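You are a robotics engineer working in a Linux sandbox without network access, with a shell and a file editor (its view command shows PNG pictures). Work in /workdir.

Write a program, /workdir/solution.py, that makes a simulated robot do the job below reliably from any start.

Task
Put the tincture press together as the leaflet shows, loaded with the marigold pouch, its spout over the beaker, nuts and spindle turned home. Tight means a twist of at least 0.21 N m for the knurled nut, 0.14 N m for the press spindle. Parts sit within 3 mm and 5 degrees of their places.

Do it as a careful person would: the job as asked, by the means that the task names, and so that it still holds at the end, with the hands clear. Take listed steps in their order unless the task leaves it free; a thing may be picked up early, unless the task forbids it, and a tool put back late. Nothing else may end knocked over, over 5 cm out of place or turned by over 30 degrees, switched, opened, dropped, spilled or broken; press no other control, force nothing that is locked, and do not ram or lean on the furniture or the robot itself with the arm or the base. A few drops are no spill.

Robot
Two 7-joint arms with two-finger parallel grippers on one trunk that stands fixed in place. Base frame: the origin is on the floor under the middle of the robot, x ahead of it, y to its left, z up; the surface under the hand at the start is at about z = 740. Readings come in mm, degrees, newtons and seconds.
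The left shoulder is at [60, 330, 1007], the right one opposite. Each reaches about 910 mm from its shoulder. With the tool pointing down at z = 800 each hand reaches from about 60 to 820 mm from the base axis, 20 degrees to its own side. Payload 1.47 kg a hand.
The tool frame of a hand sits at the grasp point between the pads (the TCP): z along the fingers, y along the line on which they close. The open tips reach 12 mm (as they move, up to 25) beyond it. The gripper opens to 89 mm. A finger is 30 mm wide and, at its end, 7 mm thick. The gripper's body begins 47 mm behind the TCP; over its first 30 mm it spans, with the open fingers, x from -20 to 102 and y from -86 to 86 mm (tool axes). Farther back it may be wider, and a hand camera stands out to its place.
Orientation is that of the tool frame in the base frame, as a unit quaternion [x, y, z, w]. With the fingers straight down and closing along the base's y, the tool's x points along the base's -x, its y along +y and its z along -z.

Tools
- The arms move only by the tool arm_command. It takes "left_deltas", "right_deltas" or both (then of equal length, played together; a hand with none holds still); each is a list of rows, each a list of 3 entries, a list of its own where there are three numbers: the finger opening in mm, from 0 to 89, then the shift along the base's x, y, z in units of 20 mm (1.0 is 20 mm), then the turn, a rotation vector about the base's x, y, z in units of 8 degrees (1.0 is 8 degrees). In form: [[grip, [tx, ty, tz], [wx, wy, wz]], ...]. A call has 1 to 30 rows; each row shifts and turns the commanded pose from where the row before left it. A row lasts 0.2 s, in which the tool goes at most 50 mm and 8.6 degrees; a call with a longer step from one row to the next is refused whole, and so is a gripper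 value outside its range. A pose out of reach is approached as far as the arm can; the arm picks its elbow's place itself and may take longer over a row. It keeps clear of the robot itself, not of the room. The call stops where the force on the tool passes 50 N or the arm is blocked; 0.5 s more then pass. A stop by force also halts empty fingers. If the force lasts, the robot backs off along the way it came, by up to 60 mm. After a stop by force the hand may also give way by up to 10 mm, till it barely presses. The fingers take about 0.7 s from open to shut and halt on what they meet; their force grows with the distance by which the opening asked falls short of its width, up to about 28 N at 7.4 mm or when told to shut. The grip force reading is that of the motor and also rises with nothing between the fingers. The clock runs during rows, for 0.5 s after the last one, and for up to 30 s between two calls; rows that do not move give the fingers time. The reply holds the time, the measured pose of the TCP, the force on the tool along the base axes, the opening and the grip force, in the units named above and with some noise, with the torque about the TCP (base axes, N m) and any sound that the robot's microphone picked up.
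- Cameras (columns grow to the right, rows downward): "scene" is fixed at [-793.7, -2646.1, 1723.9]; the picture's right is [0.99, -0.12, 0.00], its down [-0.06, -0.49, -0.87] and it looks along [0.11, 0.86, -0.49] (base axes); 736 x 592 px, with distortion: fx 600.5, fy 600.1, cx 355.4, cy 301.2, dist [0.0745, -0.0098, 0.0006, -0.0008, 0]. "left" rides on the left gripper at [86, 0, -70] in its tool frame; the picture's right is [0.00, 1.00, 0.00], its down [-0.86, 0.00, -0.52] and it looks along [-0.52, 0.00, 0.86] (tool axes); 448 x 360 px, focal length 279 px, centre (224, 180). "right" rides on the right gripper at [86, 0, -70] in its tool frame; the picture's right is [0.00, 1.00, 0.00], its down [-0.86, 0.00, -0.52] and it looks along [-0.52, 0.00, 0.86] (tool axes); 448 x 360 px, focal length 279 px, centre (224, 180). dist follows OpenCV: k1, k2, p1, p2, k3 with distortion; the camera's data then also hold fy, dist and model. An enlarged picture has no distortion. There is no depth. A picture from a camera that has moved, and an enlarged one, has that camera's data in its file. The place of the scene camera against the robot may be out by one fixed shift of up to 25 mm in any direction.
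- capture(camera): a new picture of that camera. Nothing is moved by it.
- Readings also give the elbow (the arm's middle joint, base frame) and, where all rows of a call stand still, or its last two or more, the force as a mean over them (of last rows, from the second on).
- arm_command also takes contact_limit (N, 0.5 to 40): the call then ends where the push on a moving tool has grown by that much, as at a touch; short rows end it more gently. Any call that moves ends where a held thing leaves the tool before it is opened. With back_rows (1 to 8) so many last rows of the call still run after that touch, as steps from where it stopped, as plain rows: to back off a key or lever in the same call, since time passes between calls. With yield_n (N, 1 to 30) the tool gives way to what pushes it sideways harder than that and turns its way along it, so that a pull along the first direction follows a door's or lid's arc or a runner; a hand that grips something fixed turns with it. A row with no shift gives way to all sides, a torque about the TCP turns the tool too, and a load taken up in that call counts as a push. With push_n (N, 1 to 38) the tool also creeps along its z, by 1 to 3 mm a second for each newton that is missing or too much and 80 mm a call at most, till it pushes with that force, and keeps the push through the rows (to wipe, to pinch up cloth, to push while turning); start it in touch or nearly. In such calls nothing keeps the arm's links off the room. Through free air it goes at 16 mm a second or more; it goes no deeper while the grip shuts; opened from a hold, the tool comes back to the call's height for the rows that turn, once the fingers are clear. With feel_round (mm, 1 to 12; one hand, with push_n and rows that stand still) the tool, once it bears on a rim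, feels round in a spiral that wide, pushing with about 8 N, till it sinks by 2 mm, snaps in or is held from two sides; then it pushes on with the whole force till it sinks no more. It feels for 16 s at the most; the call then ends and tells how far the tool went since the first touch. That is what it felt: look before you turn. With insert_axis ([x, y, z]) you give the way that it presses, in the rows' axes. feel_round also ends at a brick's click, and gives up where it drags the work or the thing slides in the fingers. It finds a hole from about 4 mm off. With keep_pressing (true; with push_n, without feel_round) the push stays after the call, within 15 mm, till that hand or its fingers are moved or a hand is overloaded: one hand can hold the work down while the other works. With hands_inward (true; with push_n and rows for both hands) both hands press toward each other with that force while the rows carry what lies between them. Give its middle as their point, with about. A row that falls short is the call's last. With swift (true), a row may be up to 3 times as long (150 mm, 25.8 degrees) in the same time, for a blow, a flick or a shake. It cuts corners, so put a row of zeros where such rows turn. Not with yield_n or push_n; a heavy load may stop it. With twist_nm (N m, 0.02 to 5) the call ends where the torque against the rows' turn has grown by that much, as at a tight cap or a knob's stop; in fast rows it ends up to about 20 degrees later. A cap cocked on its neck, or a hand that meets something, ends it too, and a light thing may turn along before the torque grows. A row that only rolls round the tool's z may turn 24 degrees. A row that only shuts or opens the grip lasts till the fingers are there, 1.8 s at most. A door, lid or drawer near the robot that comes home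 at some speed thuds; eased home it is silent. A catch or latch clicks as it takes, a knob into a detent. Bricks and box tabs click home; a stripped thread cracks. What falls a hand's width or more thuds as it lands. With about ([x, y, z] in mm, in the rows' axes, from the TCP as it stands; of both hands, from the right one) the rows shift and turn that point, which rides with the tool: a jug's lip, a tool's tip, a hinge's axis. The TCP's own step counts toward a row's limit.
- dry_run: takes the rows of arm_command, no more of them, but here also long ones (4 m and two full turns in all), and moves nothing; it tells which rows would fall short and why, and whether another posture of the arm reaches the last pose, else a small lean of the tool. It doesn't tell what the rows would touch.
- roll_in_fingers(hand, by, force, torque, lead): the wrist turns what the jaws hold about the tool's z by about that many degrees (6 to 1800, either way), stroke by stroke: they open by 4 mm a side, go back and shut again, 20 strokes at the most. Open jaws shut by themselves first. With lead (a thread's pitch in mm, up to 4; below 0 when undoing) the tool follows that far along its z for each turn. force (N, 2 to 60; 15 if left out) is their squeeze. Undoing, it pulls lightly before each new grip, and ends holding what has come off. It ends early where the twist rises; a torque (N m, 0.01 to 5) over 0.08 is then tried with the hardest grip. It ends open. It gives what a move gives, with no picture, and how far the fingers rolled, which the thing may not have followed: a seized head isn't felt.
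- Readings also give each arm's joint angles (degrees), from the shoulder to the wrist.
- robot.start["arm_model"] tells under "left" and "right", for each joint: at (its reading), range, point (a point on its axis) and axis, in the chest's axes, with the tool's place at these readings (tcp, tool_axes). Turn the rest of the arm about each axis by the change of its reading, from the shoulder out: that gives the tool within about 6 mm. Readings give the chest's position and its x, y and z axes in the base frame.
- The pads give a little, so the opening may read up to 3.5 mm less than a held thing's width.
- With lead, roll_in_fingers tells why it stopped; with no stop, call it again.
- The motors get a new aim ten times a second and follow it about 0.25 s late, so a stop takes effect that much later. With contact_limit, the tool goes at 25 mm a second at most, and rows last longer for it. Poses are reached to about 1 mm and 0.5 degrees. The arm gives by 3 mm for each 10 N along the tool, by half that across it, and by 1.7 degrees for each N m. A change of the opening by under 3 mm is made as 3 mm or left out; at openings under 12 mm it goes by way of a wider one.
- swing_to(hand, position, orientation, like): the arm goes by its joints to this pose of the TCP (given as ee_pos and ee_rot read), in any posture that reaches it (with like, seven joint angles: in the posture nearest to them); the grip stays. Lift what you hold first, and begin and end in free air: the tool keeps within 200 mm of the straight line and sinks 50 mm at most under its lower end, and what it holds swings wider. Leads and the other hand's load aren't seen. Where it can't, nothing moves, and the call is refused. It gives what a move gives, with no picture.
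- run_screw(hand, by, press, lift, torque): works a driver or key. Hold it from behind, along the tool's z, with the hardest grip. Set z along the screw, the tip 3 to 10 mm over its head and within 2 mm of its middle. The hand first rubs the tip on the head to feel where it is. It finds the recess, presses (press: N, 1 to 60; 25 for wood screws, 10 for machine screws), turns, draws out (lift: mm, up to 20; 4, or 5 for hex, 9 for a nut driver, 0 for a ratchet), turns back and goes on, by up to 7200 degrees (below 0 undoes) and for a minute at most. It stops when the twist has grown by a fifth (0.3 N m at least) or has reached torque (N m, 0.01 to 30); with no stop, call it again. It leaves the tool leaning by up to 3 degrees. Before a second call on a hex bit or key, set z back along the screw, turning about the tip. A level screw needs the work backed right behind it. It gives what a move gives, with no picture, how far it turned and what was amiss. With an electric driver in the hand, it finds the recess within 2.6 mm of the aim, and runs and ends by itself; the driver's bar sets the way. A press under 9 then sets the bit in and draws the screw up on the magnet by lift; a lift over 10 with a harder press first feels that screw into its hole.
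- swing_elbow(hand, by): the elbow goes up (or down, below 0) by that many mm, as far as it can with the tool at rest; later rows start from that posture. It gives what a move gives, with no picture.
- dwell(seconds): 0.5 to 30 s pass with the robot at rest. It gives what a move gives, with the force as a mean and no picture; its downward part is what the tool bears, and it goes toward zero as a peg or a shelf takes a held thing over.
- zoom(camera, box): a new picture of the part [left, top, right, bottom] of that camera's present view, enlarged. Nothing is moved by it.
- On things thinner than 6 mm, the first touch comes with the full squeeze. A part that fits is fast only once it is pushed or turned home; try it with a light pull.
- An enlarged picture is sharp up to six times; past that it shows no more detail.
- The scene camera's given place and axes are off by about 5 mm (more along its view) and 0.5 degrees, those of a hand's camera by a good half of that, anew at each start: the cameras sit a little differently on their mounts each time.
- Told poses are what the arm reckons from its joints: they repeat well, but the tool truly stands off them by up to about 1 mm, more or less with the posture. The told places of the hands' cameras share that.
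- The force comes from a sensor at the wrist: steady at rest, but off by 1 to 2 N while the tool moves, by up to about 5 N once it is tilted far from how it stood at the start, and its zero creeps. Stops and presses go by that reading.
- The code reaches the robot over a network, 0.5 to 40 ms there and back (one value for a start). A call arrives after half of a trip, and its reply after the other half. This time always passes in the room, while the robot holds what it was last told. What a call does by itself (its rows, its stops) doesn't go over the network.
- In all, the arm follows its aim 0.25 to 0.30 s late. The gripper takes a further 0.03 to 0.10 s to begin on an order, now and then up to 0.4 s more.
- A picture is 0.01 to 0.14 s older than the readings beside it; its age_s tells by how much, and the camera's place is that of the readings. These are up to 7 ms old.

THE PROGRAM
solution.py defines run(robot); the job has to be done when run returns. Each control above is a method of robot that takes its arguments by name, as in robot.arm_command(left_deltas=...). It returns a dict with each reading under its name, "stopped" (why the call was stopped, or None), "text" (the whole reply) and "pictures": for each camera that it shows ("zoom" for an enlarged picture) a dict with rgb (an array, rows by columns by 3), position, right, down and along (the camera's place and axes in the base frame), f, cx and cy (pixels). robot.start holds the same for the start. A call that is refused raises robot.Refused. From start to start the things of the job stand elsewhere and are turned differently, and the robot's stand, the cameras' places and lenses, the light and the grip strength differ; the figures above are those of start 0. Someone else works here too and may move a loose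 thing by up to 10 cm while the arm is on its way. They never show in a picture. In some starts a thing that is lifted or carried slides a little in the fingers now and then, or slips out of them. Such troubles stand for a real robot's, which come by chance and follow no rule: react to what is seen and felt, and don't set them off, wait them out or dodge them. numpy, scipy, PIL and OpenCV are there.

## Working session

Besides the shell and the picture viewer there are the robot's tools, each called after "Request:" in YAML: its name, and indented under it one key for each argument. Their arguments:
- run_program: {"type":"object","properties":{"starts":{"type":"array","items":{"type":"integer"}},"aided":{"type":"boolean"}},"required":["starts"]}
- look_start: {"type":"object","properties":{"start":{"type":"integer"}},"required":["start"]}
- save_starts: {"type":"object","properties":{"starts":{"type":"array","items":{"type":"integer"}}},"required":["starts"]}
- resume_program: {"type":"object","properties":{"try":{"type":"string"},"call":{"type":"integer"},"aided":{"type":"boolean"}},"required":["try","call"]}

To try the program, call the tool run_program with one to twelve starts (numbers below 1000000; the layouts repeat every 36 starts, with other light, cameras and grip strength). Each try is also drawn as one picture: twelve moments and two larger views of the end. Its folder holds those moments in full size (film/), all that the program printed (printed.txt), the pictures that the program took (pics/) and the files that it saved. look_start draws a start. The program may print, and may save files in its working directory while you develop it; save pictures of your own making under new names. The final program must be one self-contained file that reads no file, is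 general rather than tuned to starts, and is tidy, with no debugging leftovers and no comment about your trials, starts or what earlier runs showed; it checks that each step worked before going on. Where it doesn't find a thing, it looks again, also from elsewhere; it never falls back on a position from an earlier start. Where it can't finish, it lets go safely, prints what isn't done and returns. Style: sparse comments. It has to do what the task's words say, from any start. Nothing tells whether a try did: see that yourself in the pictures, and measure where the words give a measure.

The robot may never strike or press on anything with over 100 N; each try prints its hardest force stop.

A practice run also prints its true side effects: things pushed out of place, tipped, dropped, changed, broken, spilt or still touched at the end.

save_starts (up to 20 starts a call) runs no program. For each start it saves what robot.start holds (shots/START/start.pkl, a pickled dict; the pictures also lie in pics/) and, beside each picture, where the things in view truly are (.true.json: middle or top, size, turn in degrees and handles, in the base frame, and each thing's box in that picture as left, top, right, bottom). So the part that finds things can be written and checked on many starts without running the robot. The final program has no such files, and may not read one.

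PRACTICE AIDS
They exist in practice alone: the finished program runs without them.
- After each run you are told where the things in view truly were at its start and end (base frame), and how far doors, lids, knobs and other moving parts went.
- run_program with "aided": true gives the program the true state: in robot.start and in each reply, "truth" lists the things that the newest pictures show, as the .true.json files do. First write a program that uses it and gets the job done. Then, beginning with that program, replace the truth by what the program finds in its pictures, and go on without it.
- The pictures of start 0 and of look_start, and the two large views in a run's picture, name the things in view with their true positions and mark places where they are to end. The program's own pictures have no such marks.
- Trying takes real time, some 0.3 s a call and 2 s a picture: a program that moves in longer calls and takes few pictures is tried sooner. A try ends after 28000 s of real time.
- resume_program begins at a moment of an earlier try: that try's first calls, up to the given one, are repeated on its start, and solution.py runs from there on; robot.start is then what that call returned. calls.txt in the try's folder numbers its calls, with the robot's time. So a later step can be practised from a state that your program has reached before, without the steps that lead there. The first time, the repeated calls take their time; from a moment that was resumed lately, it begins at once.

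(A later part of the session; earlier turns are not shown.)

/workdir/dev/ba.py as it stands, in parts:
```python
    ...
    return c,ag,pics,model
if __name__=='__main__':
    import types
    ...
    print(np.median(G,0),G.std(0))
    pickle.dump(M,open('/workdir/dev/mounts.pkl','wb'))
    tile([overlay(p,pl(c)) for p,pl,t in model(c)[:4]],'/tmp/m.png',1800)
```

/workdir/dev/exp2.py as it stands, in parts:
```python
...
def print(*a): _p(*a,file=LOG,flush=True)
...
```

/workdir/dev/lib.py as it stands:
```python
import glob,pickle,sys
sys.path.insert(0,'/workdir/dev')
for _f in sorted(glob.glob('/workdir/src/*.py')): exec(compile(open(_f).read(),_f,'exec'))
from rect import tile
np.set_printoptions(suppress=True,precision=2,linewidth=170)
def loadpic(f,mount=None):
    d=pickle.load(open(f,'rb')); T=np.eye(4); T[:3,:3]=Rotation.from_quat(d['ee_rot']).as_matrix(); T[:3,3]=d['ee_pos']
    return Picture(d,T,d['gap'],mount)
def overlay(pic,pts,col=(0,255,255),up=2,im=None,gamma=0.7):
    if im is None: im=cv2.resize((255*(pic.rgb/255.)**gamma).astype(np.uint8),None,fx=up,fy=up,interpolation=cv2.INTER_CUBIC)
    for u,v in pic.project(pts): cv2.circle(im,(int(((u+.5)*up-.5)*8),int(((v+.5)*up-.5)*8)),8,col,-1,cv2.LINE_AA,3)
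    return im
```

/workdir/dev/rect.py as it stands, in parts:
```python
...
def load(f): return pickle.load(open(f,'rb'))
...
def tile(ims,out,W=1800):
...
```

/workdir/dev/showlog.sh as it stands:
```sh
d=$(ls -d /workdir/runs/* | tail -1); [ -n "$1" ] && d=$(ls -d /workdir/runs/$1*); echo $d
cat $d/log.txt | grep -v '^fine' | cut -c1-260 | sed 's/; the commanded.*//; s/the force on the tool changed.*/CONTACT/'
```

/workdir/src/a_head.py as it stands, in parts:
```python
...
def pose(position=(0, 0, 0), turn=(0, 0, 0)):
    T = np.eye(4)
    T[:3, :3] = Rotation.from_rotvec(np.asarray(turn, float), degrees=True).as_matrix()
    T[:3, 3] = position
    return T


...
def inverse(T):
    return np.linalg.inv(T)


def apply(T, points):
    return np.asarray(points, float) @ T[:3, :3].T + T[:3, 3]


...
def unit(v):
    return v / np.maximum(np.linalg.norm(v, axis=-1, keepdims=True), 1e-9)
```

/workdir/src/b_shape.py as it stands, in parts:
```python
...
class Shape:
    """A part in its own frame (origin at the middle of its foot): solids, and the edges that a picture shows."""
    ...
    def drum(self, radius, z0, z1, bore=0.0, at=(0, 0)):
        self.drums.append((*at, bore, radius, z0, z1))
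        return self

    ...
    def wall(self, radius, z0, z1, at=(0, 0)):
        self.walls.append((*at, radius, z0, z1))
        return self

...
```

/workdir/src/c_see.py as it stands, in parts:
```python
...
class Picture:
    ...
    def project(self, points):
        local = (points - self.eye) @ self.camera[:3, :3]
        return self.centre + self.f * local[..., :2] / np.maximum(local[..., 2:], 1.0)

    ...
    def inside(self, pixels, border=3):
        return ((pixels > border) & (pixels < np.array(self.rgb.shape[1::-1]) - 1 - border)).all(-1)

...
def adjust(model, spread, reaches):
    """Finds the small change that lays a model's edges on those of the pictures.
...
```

```bash
cd /workdir; bash dev/showlog.sh | sed 's/\[\]//'
```

```text
/workdir/runs/020_start4
turn 690.8 [503.9, 73.7, 988.0] [-40.26, -14.87, 0.19] F [-0.4, -0.4, -0.4] T [0.01, -0.05, 0.04] g 28.1 27.4  RT478.3
truth spindle [([508.0, 70.0, 938.0], -130.0, 0, [880.0, 996.0])] RT478.7
open 691.8 [503.7, 73.7, 986.9] [-40.26, -14.87, 0.19] F [-0.4, 0.0, 0.0] T [0.0, -0.06, 0.03] g 38.0 0.0  RT480.2
close 696.8 [507.4, 64.0, 989.2] [80.12, -15.02, -0.17] F [2.3, 0.2, 0.4] T [-0.04, -0.13, -0.02] g 28.1 28.4  RT484.6
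turn 700.5 [504.1, 73.5, 988.2] [-40.13, -15.16, 0.03] F [1.9, -0.9, 1.8] T [-0.25, 0.03, 0.05] g 28.1 28.0  RT496.9
open 701.5 [503.2, 75.0, 987.1] [-39.96, -14.73, -0.15] F [-0.2, 0.3, 0.0] T [-0.03, -0.03, 0.01] g 38.0 0.1  RT498.5
close 706.2 [507.2, 63.1, 987.6] [79.88, -15.12, -0.21] F [2.7, 0.1, -0.1] T [0.02, -0.08, -0.01] g 28.1 28.0  RT502.8
turn 710.4 [503.1, 74.1, 986.8] [-39.87, -15.26, 0.04] F [3.3, 3.7, 1.0] T [-0.08, -0.04, 0.07] g 28.1 28.1  RT515.7
open 711.8 [503.1, 74.1, 986.7] [-40.01, -15.31, -0.05] F [-0.6, 0.1, -0.2] T [-0.02, -0.09, 0.02] g 38.0 0.0  RT518.3
close 716.7 [507.1, 61.7, 985.8] [79.82, -15.0, 0.19] F [2.9, 0.6, 0.2] T [-0.05, -0.05, -0.01] g 28.1 27.8  RT522.1
turn 720.9 [502.1, 74.8, 984.9] [-39.93, -15.11, 0.48] F [3.9, 6.5, -0.1] T [-0.09, 0.1, 0.09] g 28.1 28.0  RT535.2
truth spindle [([508.0, 70.0, 935.0], -130.0, 0, [876.0, 993.0])] RT536.0
open 722.3 [502.2, 74.9, 984.9] [-40.08, -15.12, 0.5] F [-0.3, 0.3, 0.1] T [-0.03, -0.04, 0.01] g 38.0 0.1  RT538.6
close 727.1 [507.0, 62.2, 986.1] [80.0, -14.89, -0.49] F [2.4, 0.3, 0.1] T [-0.04, -0.09, -0.02] g 28.1 27.3  RT542.7
turn 731.2 [502.5, 74.8, 985.0] [-39.71, -14.94, -0.1] F [1.6, 6.1, 1.5] T [-0.03, 0.02, 0.08] g 28.1 27.9  RT555.3
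open 733.0 [502.6, 74.7, 984.9] [-39.84, -14.98, -0.19] F [-0.3, 0.2, 0.0] T [-0.02, -0.04, 0.01] g 38.0 0.0  RT559.0
close 737.6 [507.3, 61.8, 984.2] [80.09, -14.92, 0.07] F [-0.3, -0.2, 0.1] T [0.05, -0.01, 0.02] g 28.1 28.1  RT562.4
turn 741.8 [502.6, 74.8, 983.3] [-40.1, -14.64, 0.09] F [-2.4, 4.1, 0.0] T [0.16, -0.06, 0.06] g 28.1 27.9  RT574.8
open 743.1 [502.7, 74.9, 983.4] [-40.36, -14.65, 0.12] F [-0.4, 0.2, -0.4] T [-0.02, -0.07, 0.01] g 38.0 0.0  RT577.3
close 747.9 [507.4, 61.4, 982.5] [80.23, -15.07, 0.23] F [-2.5, -0.1, 0.4] T [-0.01, 0.1, 0.05] g 28.1 28.2  RT581.0
turn 751.7 [502.0, 75.1, 981.6] [-39.25, -14.76, 0.02] F [-2.0, 5.8, -0.1] T [-0.1, 0.0, 0.06] g 28.1 28.0  RT592.8
truth spindle [([508.0, 70.0, 932.0], -130.0, 0, [873.0, 990.0])] RT593.2
open 753.1 [502.1, 75.1, 981.6] [-39.49, -14.8, -0.06] F [-0.5, 0.3, -0.1] T [-0.03, -0.08, 0.01] g 38.0 0.1  RT595.9
close 757.6 [507.0, 60.3, 982.6] [79.86, -15.35, -0.11] F [-2.9, -0.2, 0.7] T [-0.02, 0.09, 0.03] g 28.1 28.0  RT599.7
turn 761.9 [501.5, 75.9, 981.7] [-39.86, -15.05, -0.04] F [-3.0, 6.5, 0.0] T [0.18, 0.07, 0.06] g 28.1 28.0  RT612.9
open 763.3 [501.5, 76.0, 981.8] [-39.86, -15.05, -0.04] F [-0.3, 0.1, 0.1] T [-0.02, -0.04, 0.01] g 38.0 0.1  RT615.7
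close 768.0 [507.3, 59.5, 980.7] [80.08, -14.99, 0.16] F [-6.6, -1.2, 1.7] T [-0.03, 0.04, 0.07] g 28.1 27.7  RT624.1
turn 772.6 [501.1, 75.9, 979.8] [-39.46, -14.53, -0.04] F [-6.9, 7.8, 0.4] T [0.14, -0.02, 0.05] g 28.1 27.8  RT638.3
open 774.0 [501.3, 75.7, 979.8] [-39.46, -14.53, -0.04] F [-0.4, 0.1, 0.2] T [-0.02, -0.05, 0.0] g 38.0 0.1  RT640.9
close 778.8 [507.1, 59.1, 980.9] [79.51, -15.46, 0.61] F [-10.5, -1.0, 2.5] T [0.01, 0.13, 0.08] g 27.7 28.0  RT651.0
turn 782.9 [502.0, 75.6, 979.9] [-40.11, -14.86, 0.17] F [-7.3, 8.8, 0.5] T [0.07, 0.05, 0.04] g 27.4 28.2  RT664.4
truth spindle [([509.0, 70.0, 929.0], -86.0, 0, [871.0, 987.0])] RT664.8
open 784.4 [502.1, 75.5, 980.0] [-40.11, -14.86, 0.17] F [0.0, 0.5, 0.3] T [-0.06, 0.02, -0.01] g 38.4 0.2  RT667.7
close 789.1 [507.0, 58.6, 979.3] [79.79, -15.63, 0.42] F [-10.4, 0.1, 2.1] T [0.05, 0.17, 0.08] g 27.4 27.9  RT678.6
turn 793.7 [500.8, 76.6, 978.5] [-39.6, -14.94, -0.12] F [-9.0, 10.3, 0.0] T [0.16, 0.1, 0.06] g 27.4 28.1  RT694.7
open 795.1 [501.1, 76.2, 978.5] [-39.5, -14.91, -0.02] F [-0.6, 0.1, 0.0] T [-0.01, -0.08, 0.01] g 38.4 0.1  RT697.6
close 799.8 [507.9, 58.6, 979.2] [79.28, -15.89, 0.43] F [-11.5, 0.0, 2.6] T [0.01, 0.15, 0.08] g 27.4 28.3  RT709.2
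turn 804.4 [501.3, 76.7, 978.2] [-40.22, -15.09, -0.1] F [-10.8, 11.4, 0.2] T [0.15, 0.15, 0.04] g 27.4 27.8  RT725.3
open 805.8 [501.8, 76.5, 978.1] [-39.97, -14.94, -0.07] F [-0.1, 0.0, 0.0] T [0.0, 0.0, 0.01] g 38.4 0.1  RT728.5
close 810.3 [508.5, 56.0, 979.4] [79.48, -16.15, 0.18] F [-11.4, 0.4, 2.5] T [0.08, 0.15, 0.12] g 27.4 28.3  RT739.4
turn 815.5 [501.5, 77.7, 978.8] [-39.67, -14.75, 0.44] F [-6.3, 17.6, -0.3] T [0.34, 0.12, 0.18] g 27.4 27.5  RT756.9
truth spindle [([512.0, 70.0, 928.0], 125.0, 0, [870.0, 987.0])] RT757.4
open 817.4 [501.5, 78.7, 978.3] [-39.15, -14.6, 0.44] F [-0.6, 0.0, -0.2] T [0.0, -0.09, 0.02] g 38.4 0.0  RT761.4
close 822.1 [510.7, 51.8, 978.5] [78.63, -16.52, -0.15] F [-11.1, 0.7, 3.6] T [0.08, 0.26, 0.19] g 27.4 27.9  RT772.8
turn 825.6 [501.6, 70.2, 977.4] [7.62, -16.03, 0.2] F [3.0, 8.3, -3.5] T [-0.13, 0.01, 0.14] g 27.0 27.7 ['stopped in row 12 (right hand): the torque grew by the amount asked
held 826.8 [501.6, 70.2, 977.4] [7.62, -16.03, 0.2] F [1.6, 6.9, -2.7] T [0.05, -0.04, 0.12] g 27.0 28.0  RT788.5
truth spindle [([520.0, 73.0, 928.0], 172.0, 0, [870.0, 987.0])] RT788.9
open 828.3 [501.7, 70.2, 977.4] [7.73, -15.92, 0.19] F [-0.3, 0.1, -0.1] T [-0.02, -0.04, -0.01] g 38.4 0.1  RT791.9
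close 831.8 [516.2, 56.3, 979.6] [78.44, -15.42, -0.57] F [15.0, -0.2, -0.1] T [0.07, -0.17, -0.28] g 27.4 28.0  RT798.9
curve 832.8 [515.5, 56.5, 979.5] [75.64, -15.31, -0.53] F [13.8, -1.3, 0.0] T [0.11, -0.21, -0.22] g 27.4 28.1  RT802.1
curve 833.8 [514.5, 56.6, 979.7] [72.53, -15.22, -0.62] F [12.5, -1.0, -0.2] T [0.04, -0.21, -0.24] g 27.4 28.2  RT805.3
curve 834.7 [513.7, 57.2, 979.7] [69.77, -15.3, -0.58] F [12.3, -1.0, -0.3] T [0.02, -0.23, -0.19] g 27.4 28.0  RT808.3
curve 835.7 [512.8, 57.4, 979.6] [66.95, -15.46, -0.58] F [11.6, -0.9, 0.3] T [0.01, -0.13, -0.17] g 27.4 28.1  RT811.4
curve 836.7 [512.1, 57.8, 979.4] [64.04, -15.32, -0.64] F [10.2, -1.5, -0.2] T [0.03, -0.26, -0.16] g 27.4 28.0  RT814.4
curve 837.6 [511.4, 58.2, 979.5] [60.98, -15.37, -0.65] F [10.5, -2.0, -0.2] T [-0.05, -0.11, -0.14] g 27.4 28.0  RT817.7
curve 838.6 [510.6, 58.7, 979.6] [58.17, -15.37, -0.52] F [8.8, -1.2, -0.2] T [-0.07, -0.28, -0.15] g 27.4 27.6  RT820.7
curve 839.6 [509.9, 59.0, 979.4] [55.02, -15.52, -0.57] F [9.7, -1.4, 0.1] T [-0.07, -0.11, -0.12] g 27.4 27.9  RT823.8
curve 840.5 [509.2, 59.5, 979.4] [52.25, -15.42, -0.4] F [9.6, -0.3, -0.2] T [-0.02, -0.17, -0.11] g 27.4 28.3  RT826.9
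curve 841.5 [508.4, 60.2, 979.4] [48.94, -15.35, -0.42] F [7.9, 0.0, 0.0] T [-0.12, -0.2, -0.11] g 27.0 28.0  RT830.1
curve 842.5 [508.1, 60.6, 979.4] [46.14, -15.21, -0.36] F [6.0, -1.8, 0.3] T [0.02, -0.24, -0.09] g 27.0 27.8  RT833.2
curve 843.5 [507.3, 61.1, 979.5] [43.38, -15.24, -0.25] F [6.4, 0.0, 0.1] T [-0.11, -0.23, -0.08] g 27.0 27.5  RT836.4
curve 844.4 [506.7, 62.1, 979.4] [40.31, -15.45, -0.28] F [6.6, -0.1, 0.1] T [-0.15, -0.19, -0.05] g 27.0 28.1  RT839.7
curve 845.4 [505.9, 62.6, 979.3] [37.1, -15.4, -0.32] F [6.7, 1.3, -0.1] T [-0.11, -0.22, -0.06] g 27.0 27.9  RT843.0
curve 846.4 [505.5, 63.2, 979.3] [34.43, -15.42, -0.33] F [6.9, 1.4, -0.3] T [0.06, 0.01, -0.02] g 27.0 27.4  RT846.2
curve 847.4 [505.1, 64.1, 979.2] [31.29, -15.48, -0.16] F [5.1, 1.4, 0.4] T [-0.08, -0.09, -0.03] g 27.0 28.1  RT849.3
curve 848.3 [504.7, 64.8, 979.2] [28.65, -15.39, -0.13] F [5.0, 1.5, 0.0] T [0.22, -0.07, 0.0] g 27.0 28.6  RT853.0
curve 849.3 [504.2, 65.4, 979.3] [25.57, -15.4, -0.2] F [5.0, 1.2, 0.2] T [0.15, -0.05, 0.0] g 27.0 27.9  RT856.1
curve 850.3 [503.8, 66.4, 979.3] [22.7, -15.46, -0.06] F [6.1, 3.6, 0.3] T [0.18, -0.04, 0.04] g 27.0 27.9  RT859.2
curve 851.2 [503.6, 67.2, 979.2] [19.52, -15.38, -0.08] F [5.3, 3.5, -0.1] T [0.18, -0.1, 0.04] g 27.0 27.9  RT862.3
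curve 852.3 [503.3, 67.9, 979.2] [16.71, -15.35, 0.07] F [4.7, 4.5, -0.1] T [0.04, -0.26, 0.02] g 27.0 27.6  RT865.8
curve 853.3 [503.1, 68.6, 979.1] [13.79, -15.39, -0.01] F [6.9, 5.0, -0.1] T [0.17, -0.06, 0.08] g 27.0 27.8  RT869.1
curve 854.3 [502.8, 69.4, 979.2] [10.87, -15.24, 0.05] F [5.6, 5.4, 0.1] T [0.12, -0.03, 0.08] g 27.0 28.0  RT872.2
curve 855.2 [502.8, 70.3, 978.9] [7.98, -15.57, 0.07] F [6.8, 7.5, -0.2] T [0.19, -0.13, 0.12] g 27.0 27.7  RT875.4
curve 856.2 [502.5, 71.2, 979.1] [4.96, -15.42, 0.14] F [8.6, 8.8, -0.3] T [0.12, -0.1, 0.15] g 27.0 28.2  RT878.6
curve 857.2 [502.6, 71.9, 979.0] [1.94, -15.52, 0.2] F [8.6, 9.4, -0.1] T [0.11, -0.14, 0.17] g 27.0 27.7  RT881.8
curve 858.1 [502.6, 72.9, 979.2] [-0.97, -15.4, 0.36] F [6.8, 9.1, -0.1] T [0.09, -0.13, 0.18] g 27.0 27.7  RT884.9
curve 859.1 [502.6, 73.5, 978.8] [-3.74, -15.52, 0.28] F [8.7, 10.9, -0.1] T [0.11, -0.11, 0.23] g 27.0 28.4  RT888.2
curve 860.1 [502.4, 74.5, 979.1] [-6.89, -15.29, 0.46] F [8.9, 11.4, -0.2] T [0.14, -0.16, 0.25] g 27.4 28.4  RT891.4
curve 861.1 [502.4, 75.1, 979.2] [-9.68, -15.42, 0.5] F [9.0, 11.1, 0.2] T [0.11, -0.09, 0.24] g 27.4 28.2  RT894.6
truth spindle [([519.0, 73.0, 928.0], 96.0, 0, [870.0, 986.0])] RT895.0
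truth pressing [([519.0, 73.0, 868.0], -95.0, 0, [856.0, 880.0])] RT895.4
truth crossbar [([519.0, 73.0, 927.0], 83.0, 0, [915.0, 939.0])] RT895.8
open 863.0 [502.7, 75.5, 978.9] [-9.32, -15.41, 0.45] F [-0.2, -0.1, -0.1] T [0.01, -0.03, 0.0] g 40.3 0.1  RT899.9
up 864.0 [501.6, 67.9, 1038.4] [-10.86, -15.02, -0.19] F [0.1, 0.1, -0.1] T [-0.02, 0.01, -0.01] g 40.3 0.1  RT900.4
truth spindle [([520.0, 73.0, 928.0], 96.0, 0, [869.0, 986.0])] RT900.7
truth wheel [([640.0, -113.0, 750.0], 101.0, 0, [740.0, 760.0])] RT903.5
close 873.1 [639.7, -113.3, 774.9] [10.67, 0.26, -0.32] F [-0.8, 0.1, 0.3] T [-0.01, -0.07, 0.0] g 23.9 28.0  RT906.2
still 874.3 [639.7, -113.3, 774.9] [10.67, 0.26, -0.32] F [-1.2, -0.3, 1.0] T [-0.07, -0.07, -0.04] g 23.9 27.9  RT907.3
lifted 877.8 [639.7, -114.0, 1059.0] [11.25, -0.25, 0.21] F [-0.2, 0.1, -1.0] T [-0.01, -0.02, -0.01] g 23.9 27.7  RT910.5
truth wheel [([640.0, -114.0, 1034.0], 101.0, 1, [1023.0, 1045.0])] RT911.2
down 885.2 [508.1, 70.3, 1020.6] [5.84, -0.11, -0.01] F [-0.7, -0.1, 0.1] T [0.0, -0.09, 0.0] g 23.9 28.1 ["stopped in row 14 (right hand): CONTACT
still 886.4 [508.1, 70.3, 1020.6] [5.84, -0.11, -0.01] F [-0.5, 0.0, 0.1] T [-0.02, -0.06, -0.01] g 23.9 27.7  RT923.4
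open 887.4 [508.1, 70.4, 1020.2] [5.85, 0.33, 0.25] F [-0.4, 0.3, -1.2] T [0.01, 0.0, 0.0] g 37.6 0.0  RT926.8
truth wheel [([483.0, 78.0, 970.0], 75.0, 66, [919.0, 1021.0])] RT928.9
close 893.5 [513.0, 133.9, 971.5] [89.9, -15.13, -1.13] F [3.9, -2.9, 9.9] T [0.0, -0.16, -0.04] g 0.0 23.0  RT936.1
curve 894.5 [510.1, 134.4, 969.7] [89.09, -15.12, -0.53] F [-0.7, -4.4, 8.7] T [-0.05, -0.02, -0.01] g 0.0 22.4  RT939.4
curve 895.5 [509.9, 134.6, 969.7] [88.14, -15.13, -0.73] F [-2.4, -5.5, 8.7] T [-0.02, -0.01, 0.02] g 0.0 22.8  RT942.8
curve 896.4 [509.6, 134.7, 969.6] [87.03, -15.3, -0.42] F [-1.8, -4.5, 8.8] T [-0.08, -0.02, -0.02] g 0.0 22.4  RT946.2
curve 897.4 [509.1, 135.0, 969.5] [86.21, -15.06, -0.4] F [-2.8, -5.0, 9.0] T [-0.04, -0.06, -0.03] g 0.0 23.0  RT949.7
curve 898.4 [507.0, 135.8, 963.2] [85.22, -14.98, -0.35] F [-0.3, 0.3, 0.6] T [0.03, -0.01, 0.0] g 0.0 23.1  RT953.0
curve 899.4 [507.1, 135.6, 963.2] [84.16, -14.99, -0.38] F [0.1, 0.2, 0.2] T [-0.01, 0.0, 0.0] g 0.0 22.5  RT955.9
curve 900.3 [507.0, 135.6, 963.2] [83.35, -15.0, -0.43] F [0.0, 0.0, -0.1] T [0.02, 0.0, -0.01] g 0.0 22.8  RT958.9
curve 901.3 [507.3, 136.4, 963.3] [82.1, -15.0, -0.27] F [-0.2, -0.1, -0.1] T [0.02, -0.02, -0.01] g 0.0 22.6  RT962.0
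curve 902.3 [507.1, 136.5, 963.2] [81.12, -15.03, -0.3] F [-0.3, 0.1, 0.2] T [0.01, -0.01, -0.01] g 0.0 23.0  RT966.0
curve 903.2 [506.9, 136.5, 963.2] [80.13, -14.95, -0.26] F [-0.3, 0.3, -0.1] T [0.0, 0.01, 0.0] g 0.0 23.2  RT969.2
curve 904.2 [506.7, 136.5, 963.2] [79.07, -14.96, -0.28] F [-0.7, 0.6, 0.1] T [-0.04, -0.02, -0.01] g 0.0 22.9  RT972.5
curve 905.2 [506.4, 135.8, 963.2] [78.17, -14.98, -0.33] F [-0.3, 0.5, 0.3] T [-0.02, 0.04, 0.0] g 0.0 22.6  RT975.7
curve 906.2 [506.1, 135.9, 963.2] [77.19, -15.01, -0.36] F [-0.5, 0.3, 0.3] T [0.01, 0.03, 0.01] g 0.0 22.6  RT978.9
curve 907.1 [505.9, 136.1, 963.2] [76.27, -15.01, -0.24] F [-0.5, 0.1, 0.1] T [0.06, 0.01, 0.0] g 0.0 22.5  RT982.1
curve 908.1 [505.5, 136.2, 963.5] [75.19, -15.09, -0.17] F [-0.7, 0.3, 0.0] T [0.05, -0.02, 0.0] g 0.0 22.3  RT985.4
curve 909.1 [505.5, 136.3, 963.5] [74.35, -15.1, -0.06] F [-2.3, 0.7, -0.1] T [0.02, 0.06, 0.04] g 0.0 22.5  RT988.8
curve 910.0 [505.4, 136.4, 963.5] [73.35, -15.03, -0.02] F [-2.8, 0.6, 0.0] T [0.03, 0.03, 0.03] g 0.0 22.8  RT992.5
curve 911.0 [505.2, 136.6, 963.6] [72.0, -14.94, 0.23] F [-2.7, 0.3, 0.0] T [0.1, 0.03, 0.04] g 0.0 22.8  RT996.2
curve 912.0 [504.9, 136.9, 963.3] [71.31, -15.01, -0.17] F [-2.9, 0.5, 0.6] T [0.05, 0.04, 0.04] g 0.0 23.4  RT1000.4
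curve 913.0 [504.7, 137.0, 963.3] [70.37, -15.02, -0.04] F [-3.0, 0.9, 0.7] T [-0.03, 0.03, 0.02] g 0.0 22.7  RT1004.1
curve 913.9 [504.5, 137.2, 963.3] [69.3, -14.94, 0.0] F [-3.0, 0.2, 0.6] T [0.05, 0.04, 0.04] g 0.0 23.1  RT1007.9
curve 914.9 [504.5, 137.5, 963.5] [68.54, -15.14, -0.03] F [-1.6, 2.6, -0.1] T [0.0, 0.07, 0.04] g 0.0 22.4  RT1011.7
curve 915.9 [504.4, 137.8, 963.6] [67.2, -14.72, 0.15] F [-2.7, 2.8, 0.2] T [0.01, 0.04, 0.05] g 0.0 23.2  RT1015.1
curve 916.9 [504.0, 138.0, 963.6] [66.42, -14.82, -0.23] F [-2.2, 2.5, -0.6] T [0.05, 0.03, 0.04] g 0.0 23.0  RT1018.1
curve 917.8 [503.7, 138.0, 963.4] [65.56, -14.88, -0.02] F [-3.3, 2.0, 0.2] T [0.06, 0.06, 0.05] g 0.0 22.7  RT1021.0
curve 918.8 [503.3, 138.3, 963.3] [64.29, -15.13, -0.13] F [-2.6, 2.4, -0.2] T [0.02, 0.06, 0.05] g 0.0 23.1  RT1024.0
curve 919.8 [503.2, 138.4, 963.3] [63.39, -15.05, -0.11] F [-2.2, 2.4, 0.2] T [0.02, 0.11, 0.06] g 0.0 23.1  RT1026.7
curve 920.7 [503.3, 138.6, 963.7] [62.43, -14.7, 0.09] F [-3.3, 1.8, -0.1] T [0.03, 0.01, 0.03] g 0.0 22.5  RT1029.5
curve 921.7 [503.1, 138.8, 963.6] [61.18, -14.73, 0.1] F [-3.2, 2.0, -0.2] T [0.07, 0.02, 0.05] g 0.0 22.4  RT1032.2
curve 922.7 [502.9, 139.1, 963.6] [60.15, -14.94, 0.11] F [-3.2, 2.7, -0.1] T [0.06, 0.02, 0.06] g 0.0 22.7  RT1035.0
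truth nut [([529.0, 145.0, 939.0], -53.0, 0, [931.0, 947.0]), ([510.0, 2.0, 939.0], -118.0, 0, [931.0, 947.0])] RT1035.4
open 924.3 [503.3, 138.3, 965.8] [60.15, -14.94, 0.11] F [-1.5, -1.3, 2.9] T [-0.05, -0.05, -0.04] g 41.0 0.1  RT1040.1
up 925.5 [505.0, 136.5, 1052.2] [60.02, -14.66, -0.11] F [0.1, 0.2, -0.4] T [-0.03, 0.01, -0.01] g 39.9 0.0  RT1042.0
```

```bash
cd /workdir
python3 - <<'E'
import sys; sys.path.insert(0,'dev')
from lib import *
ims=[]
for s,h in ((24,'left'),(15,'right')):
  for t in ('f89a','f89b','f50','f15'):
    p=loadpic(f'runs/013_start{s}/{h}_{t}.pkl'); print(p.gap,p.f,p.centre)
    ims.append(cv2.resize((255*(p.rgb/255.)**0.5).astype(np.uint8),None,fx=2,fy=2,interpolation=cv2.INTER_CUBIC))
tile(ims[:4]+ims[6:],'/tmp/m.png',1800)
print(pickle.load(open('dev/mounts.pkl','rb')))
E
```

```text
88.8 694.6 [557.  -88.5]
88.8 694.6 [-110.   -88.5]
50.0 624.0 [223.5 -43. ]
14.8 624.0 [223.5 -43. ]
88.8 694.6 [557.  -88.5]
88.8 694.6 [-110.   -88.5]
50.0 624.0 [223.5 -43. ]
14.7 624.0 [223.5 -43. ]
{(24, 'left'): array([ 2.37,  2.61, -2.16,  0.06,  0.01, -0.17]), (24, 'right'): array([-1.48, -0.72,  1.95, -0.12, -0.65, -0.01]), (28, 'left'): array([-6.45,  1.34, -3.3 ,  0.1 ,  1.75,  0.34]), (28, 'right'): array([ 0.31, -1.41,  4.81,  0.33, -0.02,  0.25]), (15, 'left'): array([  1.87,   1.11, -10.12,   0.18,  -0.22,   0.02]), (15, 'right'): array([ 0.49, -1.41,  4.06,  0.22,  0.16, -0.07]), (4, 'left'): array([-0.13,  0.52, -5.15, -0.15, -0.29, -0.04]), (4, 'right'): array([-0.09, -1.05,  5.27, -0.44,  0.03,  0.09])}
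```

View /tmp/m.png

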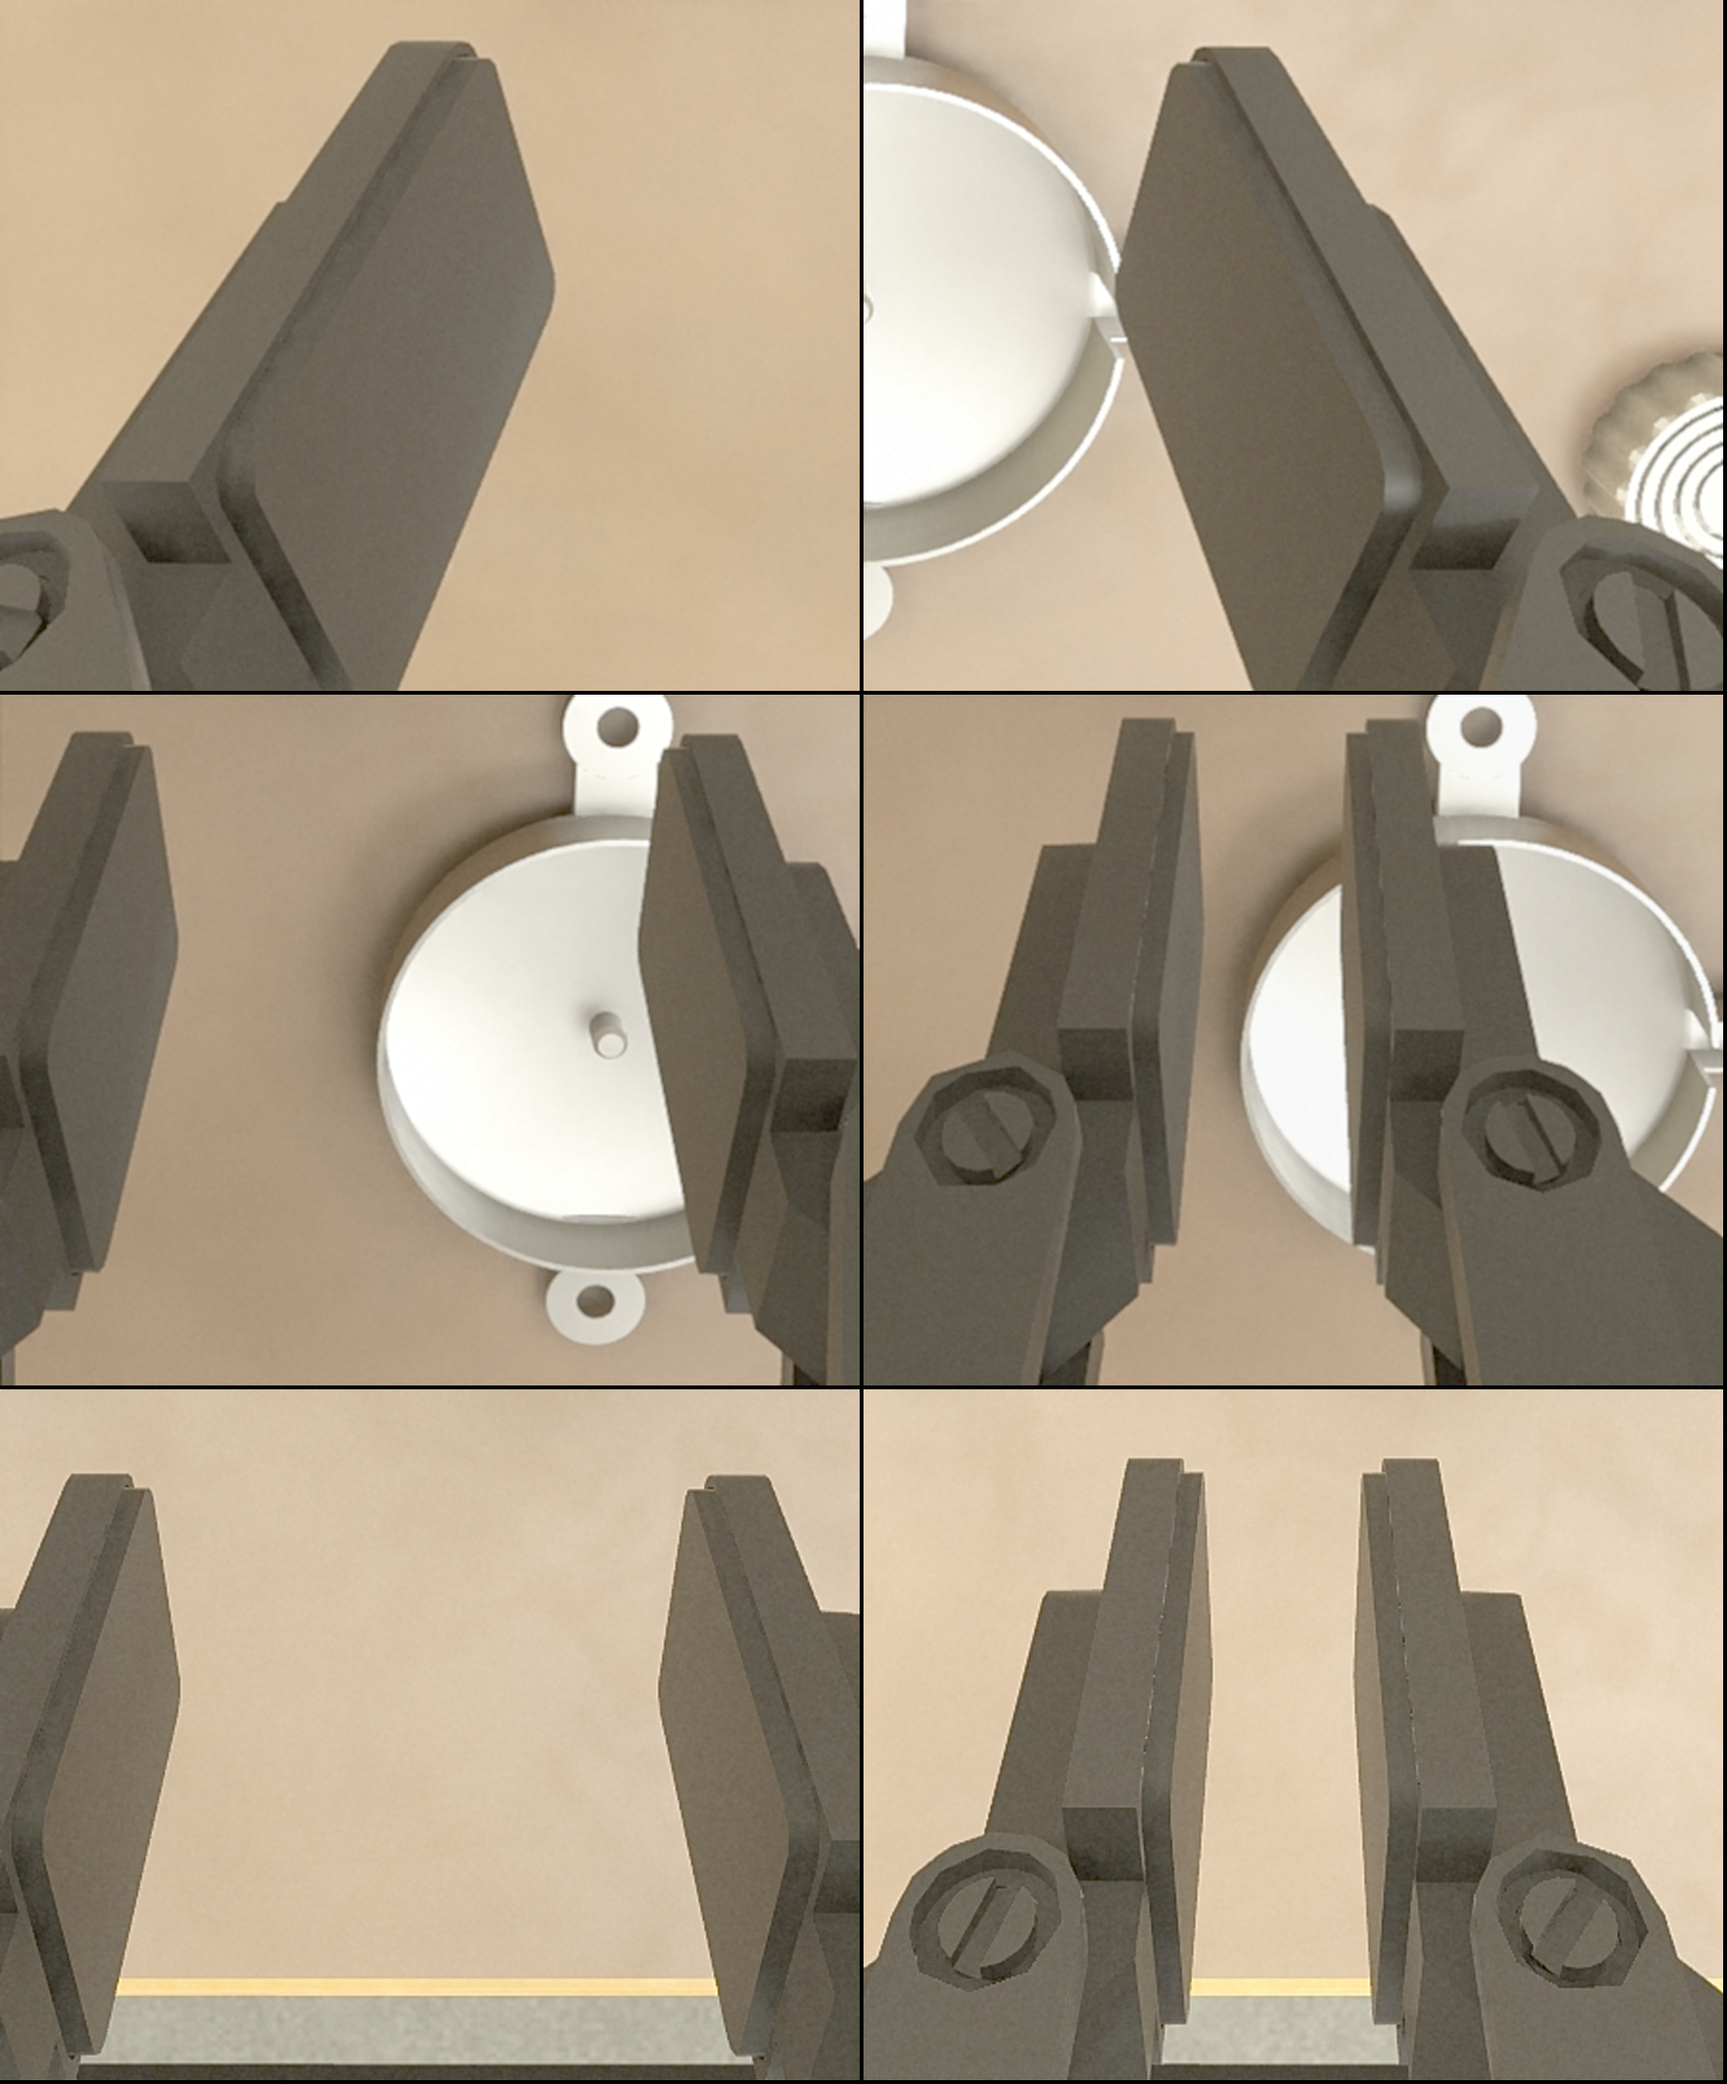

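```bash
cd /workdir; cat > dev/fing.py <<'E'
from lib import *
def tip(g): return 55*np.sqrt(1-((g/2-8.985)/55)**2)-30.04
G0=np.array([0,-1,-15, 16,7, 0, 8,13,-9,  0,0.])
def fingers(gap,g):
    yp,zt,xf,xn,yo,zn,xb,yb,zb,_,_=G0+g
    P=[];T=[]
    def line(a,b,n):
        a,b=np.array(a,float),np.array(b,float); P.append(a+(np.arange(n)[:,None]+.5)/n*(b-a)); T.append(np.tile(unit(b-a),(n,1)))
    line((-12,yp,zt),(11,yp,zt),16); line((xf,yp,-5),(xf,yp,-34),20); line((xn,yo,-4),(xn,yo,-9 if gap>70 else -26 if gap<30 else -12),12); line((xn,2.8,zn),(xn,6.2,zn),10)
    if gap<30: line((xb,9.5,zb),(xb,12.3,zb),8)
    if gap<60: line((xb,yb,-12),(xb,yb,-30),12)
    P=np.vstack(P)+[0,gap/2,tip(gap)]; T=np.vstack(T)
    return np.vstack([P,P*[1,-1,1]]),np.vstack([T,T*[1,-1,1]])
B0=np.array([58,33,58,11,-80,22,24.8,16,211,3,4])
def base(g):
    zp,rp,zb,rb,xr,ri,ro,zr,zt,rt,rr=B0+g
    s=Shape().drum(rp,0,zp).ring(rp,zp).wall(rp,22,55).ring(ri,zr,(xr,0)).ring(ro,zr,(xr,0))
    for y in(-72,72):
        s.drum(rb,0,zb,at=(0,y)).drum(rr,0,zt-1,at=(0,y)).ring(rb,zb,(0,y)).ring(rt,zt,(0,y)).wall(rr,70,185,(0,y)).wall(rb,22,55,(0,y))
    return s
def ring(self,radius,z,at=(0,0),arc=(0,360)):
    a=np.radians(np.arange(48)*7.5); out=np.stack([np.cos(a),np.sin(a),0*a],1); self.curves.append((radius*out+[*at,z],np.cross(UP,out))); return self
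AX={24:(458,20),28:(458,20),15:(508,70),4:(508,70)}
def seen(p,m): return p.told@inverse(pose(m[:3],m[3:6]))@inverse(p.told)
def fmodel(pics,mget,gget):
    def model(c):
        out=[]
        for p in pics:
            P,t=fingers(p.gap,gget(c)); T=seen(p,mget(c))@p.tool; ok=p.inside(p.project(apply(T,P)),6)
            out.append((p,lambda c,p=p,ok=ok:apply(seen(p,mget(c))@p.tool,fingers(p.gap,gget(c))[0][ok]),t[ok]@T[:3,:3].T))
        return out
    return model
if __name__=='__main__':
    Shape.ring=ring
    M=pickle.load(open('/workdir/dev/mounts.pkl','rb'))
    F={k:[loadpic(f'/workdir/runs/013_start{k[0]}/{k[1]}_{t}.pkl') for t in('f89a','f89b','f50','f15')] for k in M}
    g=np.zeros(11); ms={}
    for it in range(4):
        for k in M:
            c,ag=adjust(fmodel(F[k],lambda c:c,lambda c:g),[3,3,6,.4,.4,.4],[4,3,2,1.2,.8,.5,.4]); ms[k]=c
            if it in(0,3): print(k,round(ag,2),c,M[k])
        def model(c): return sum([fmodel(F[k],lambda c,k=k:ms[k]+c[11+6*i:17+6*i] if 0 else ms[k]+c[11+6*list(M).index(k):17+6*list(M).index(k)],lambda c:g+c[:11])(c) for i,k in enumerate(M)],[])
        c,ag=adjust(model,[0.5,0,0]+[2]*6+[0,0]+[2,2,2,.3,.3,.3]*8,[1,.7,.5,.4]); g=g+c[:11]; print(ag,G0+g)
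    D=np.array([ms[k]-M[k] for k in M if k!=(28,'left')]); print(D,D.mean(0),D.std(0))
    k=(24,'left'); tile([overlay(p,pl(ms[k])) for p,pl,t in fmodel(F[k],lambda c:c,lambda c:g)(ms[k])],'/tmp/m.png',1800)
    pickle.dump((g,ms),open('/workdir/dev/fing.pkl','wb'))
E
cd dev; time python3 fing.py
```

```text
(24, 'left') 0.71 [ 2.59  1.46  1.48  0.37 -0.02 -0.34] [ 2.37  2.61 -2.16  0.06  0.01 -0.17]
(24, 'right') 0.86 [-2.66 -0.15  3.86  0.29 -0.18 -0.3 ] [-1.48 -0.72  1.95 -0.12 -0.65 -0.01]
(28, 'left') 0.17 [-1.13  0.67 -0.72 -0.04 -0.05  0.05] [-6.45  1.34 -3.3   0.1   1.75  0.34]
(28, 'right') 0.78 [-0.82 -2.55  6.92  0.36  0.13  0.22] [ 0.31 -1.41  4.81  0.33 -0.02  0.25]
(15, 'left') 0.69 [ 1.59  0.71 -7.06  0.46 -0.09 -0.08] [  1.87   1.11 -10.12   0.18  -0.22   0.02]
(15, 'right') 0.82 [ 0.92 -1.21  5.63  0.56  0.05 -0.08] [ 0.49 -1.41  4.06  0.22  0.16 -0.07]
(4, 'left') 0.76 [-0.42 -0.28 -2.2   0.06 -0.17  0.1 ] [-0.13  0.52 -5.15 -0.15 -0.29 -0.04]
(4, 'right') 0.89 [-0.92 -1.98  6.47  0.05  0.21  0.03] [-0.09 -1.05  5.27 -0.44  0.03  0.09]
0.8729799612152553 [  0.11  -1.   -15.    15.69   7.05  -2.2    6.95  14.24 -10.51   0.     0.  ]
0.8784744667097608 [  0.12  -1.   -15.    15.71   7.05  -2.22   6.98  14.24 -10.55   0.     0.  ]
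0.87879767291532 [  0.12  -1.   -15.    15.71   7.05  -2.22   6.99  14.23 -10.56   0.     0.  ]
(24, 'left') 1.0 [ 2.19  2.52 -0.77  0.23  0.19 -0.37] [ 2.37  2.61 -2.16  0.06  0.01 -0.17]
(24, 'right') 1.0 [-2.4   1.07  1.93  0.21 -0.31 -0.29] [-1.48 -0.72  1.95 -0.12 -0.65 -0.01]
(28, 'left') 0.18 [-1.15  1.83 -2.26 -0.1  -0.05  0.09] [-6.45  1.34 -3.3   0.1   1.75  0.34]
(28, 'right') 1.0 [-0.82 -1.25  5.02  0.33  0.12  0.21] [ 0.31 -1.41  4.81  0.33 -0.02  0.25]
(15, 'left') 0.99 [ 1.62  1.8  -9.58  0.36 -0.11 -0.06] [  1.87   1.11 -10.12   0.18  -0.22   0.02]
(15, 'right') 0.98 [ 1.19 -0.04  3.69  0.46 -0.08 -0.05] [ 0.49 -1.41  4.06  0.22  0.16 -0.07]
(4, 'left') 0.87 [-0.43  0.67 -4.4  -0.13 -0.18  0.08] [-0.13  0.52 -5.15 -0.15 -0.29 -0.04]
(4, 'right') 1.0 [-0.75 -0.92  4.65 -0.12  0.12  0.04] [-0.09 -1.05  5.27 -0.44  0.03  0.09]
0.8775048480930834 [  0.12  -1.   -15.    15.71   7.05  -2.22   6.99  14.24 -10.56   0.     0.  ]
[[-0.18 -0.09  1.39  0.17  0.18 -0.2 ]
 [-0.92  1.79 -0.02  0.33  0.34 -0.27]
 [-1.13  0.16  0.2  -0.    0.15 -0.03]
 [-0.25  0.69  0.53  0.18  0.1  -0.08]
 [ 0.71  1.37 -0.37  0.23 -0.25  0.02]
 [-0.3   0.15  0.75  0.01  0.11  0.12]
 [-0.66  0.13 -0.62  0.32  0.09 -0.05]] [-0.39  0.6   0.27  0.18  0.1  -0.07] [0.56 0.67 0.64 0.12 0.16 0.12]
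real	0m7.705s
user	0m9.212s
sys	0m0.152s
```

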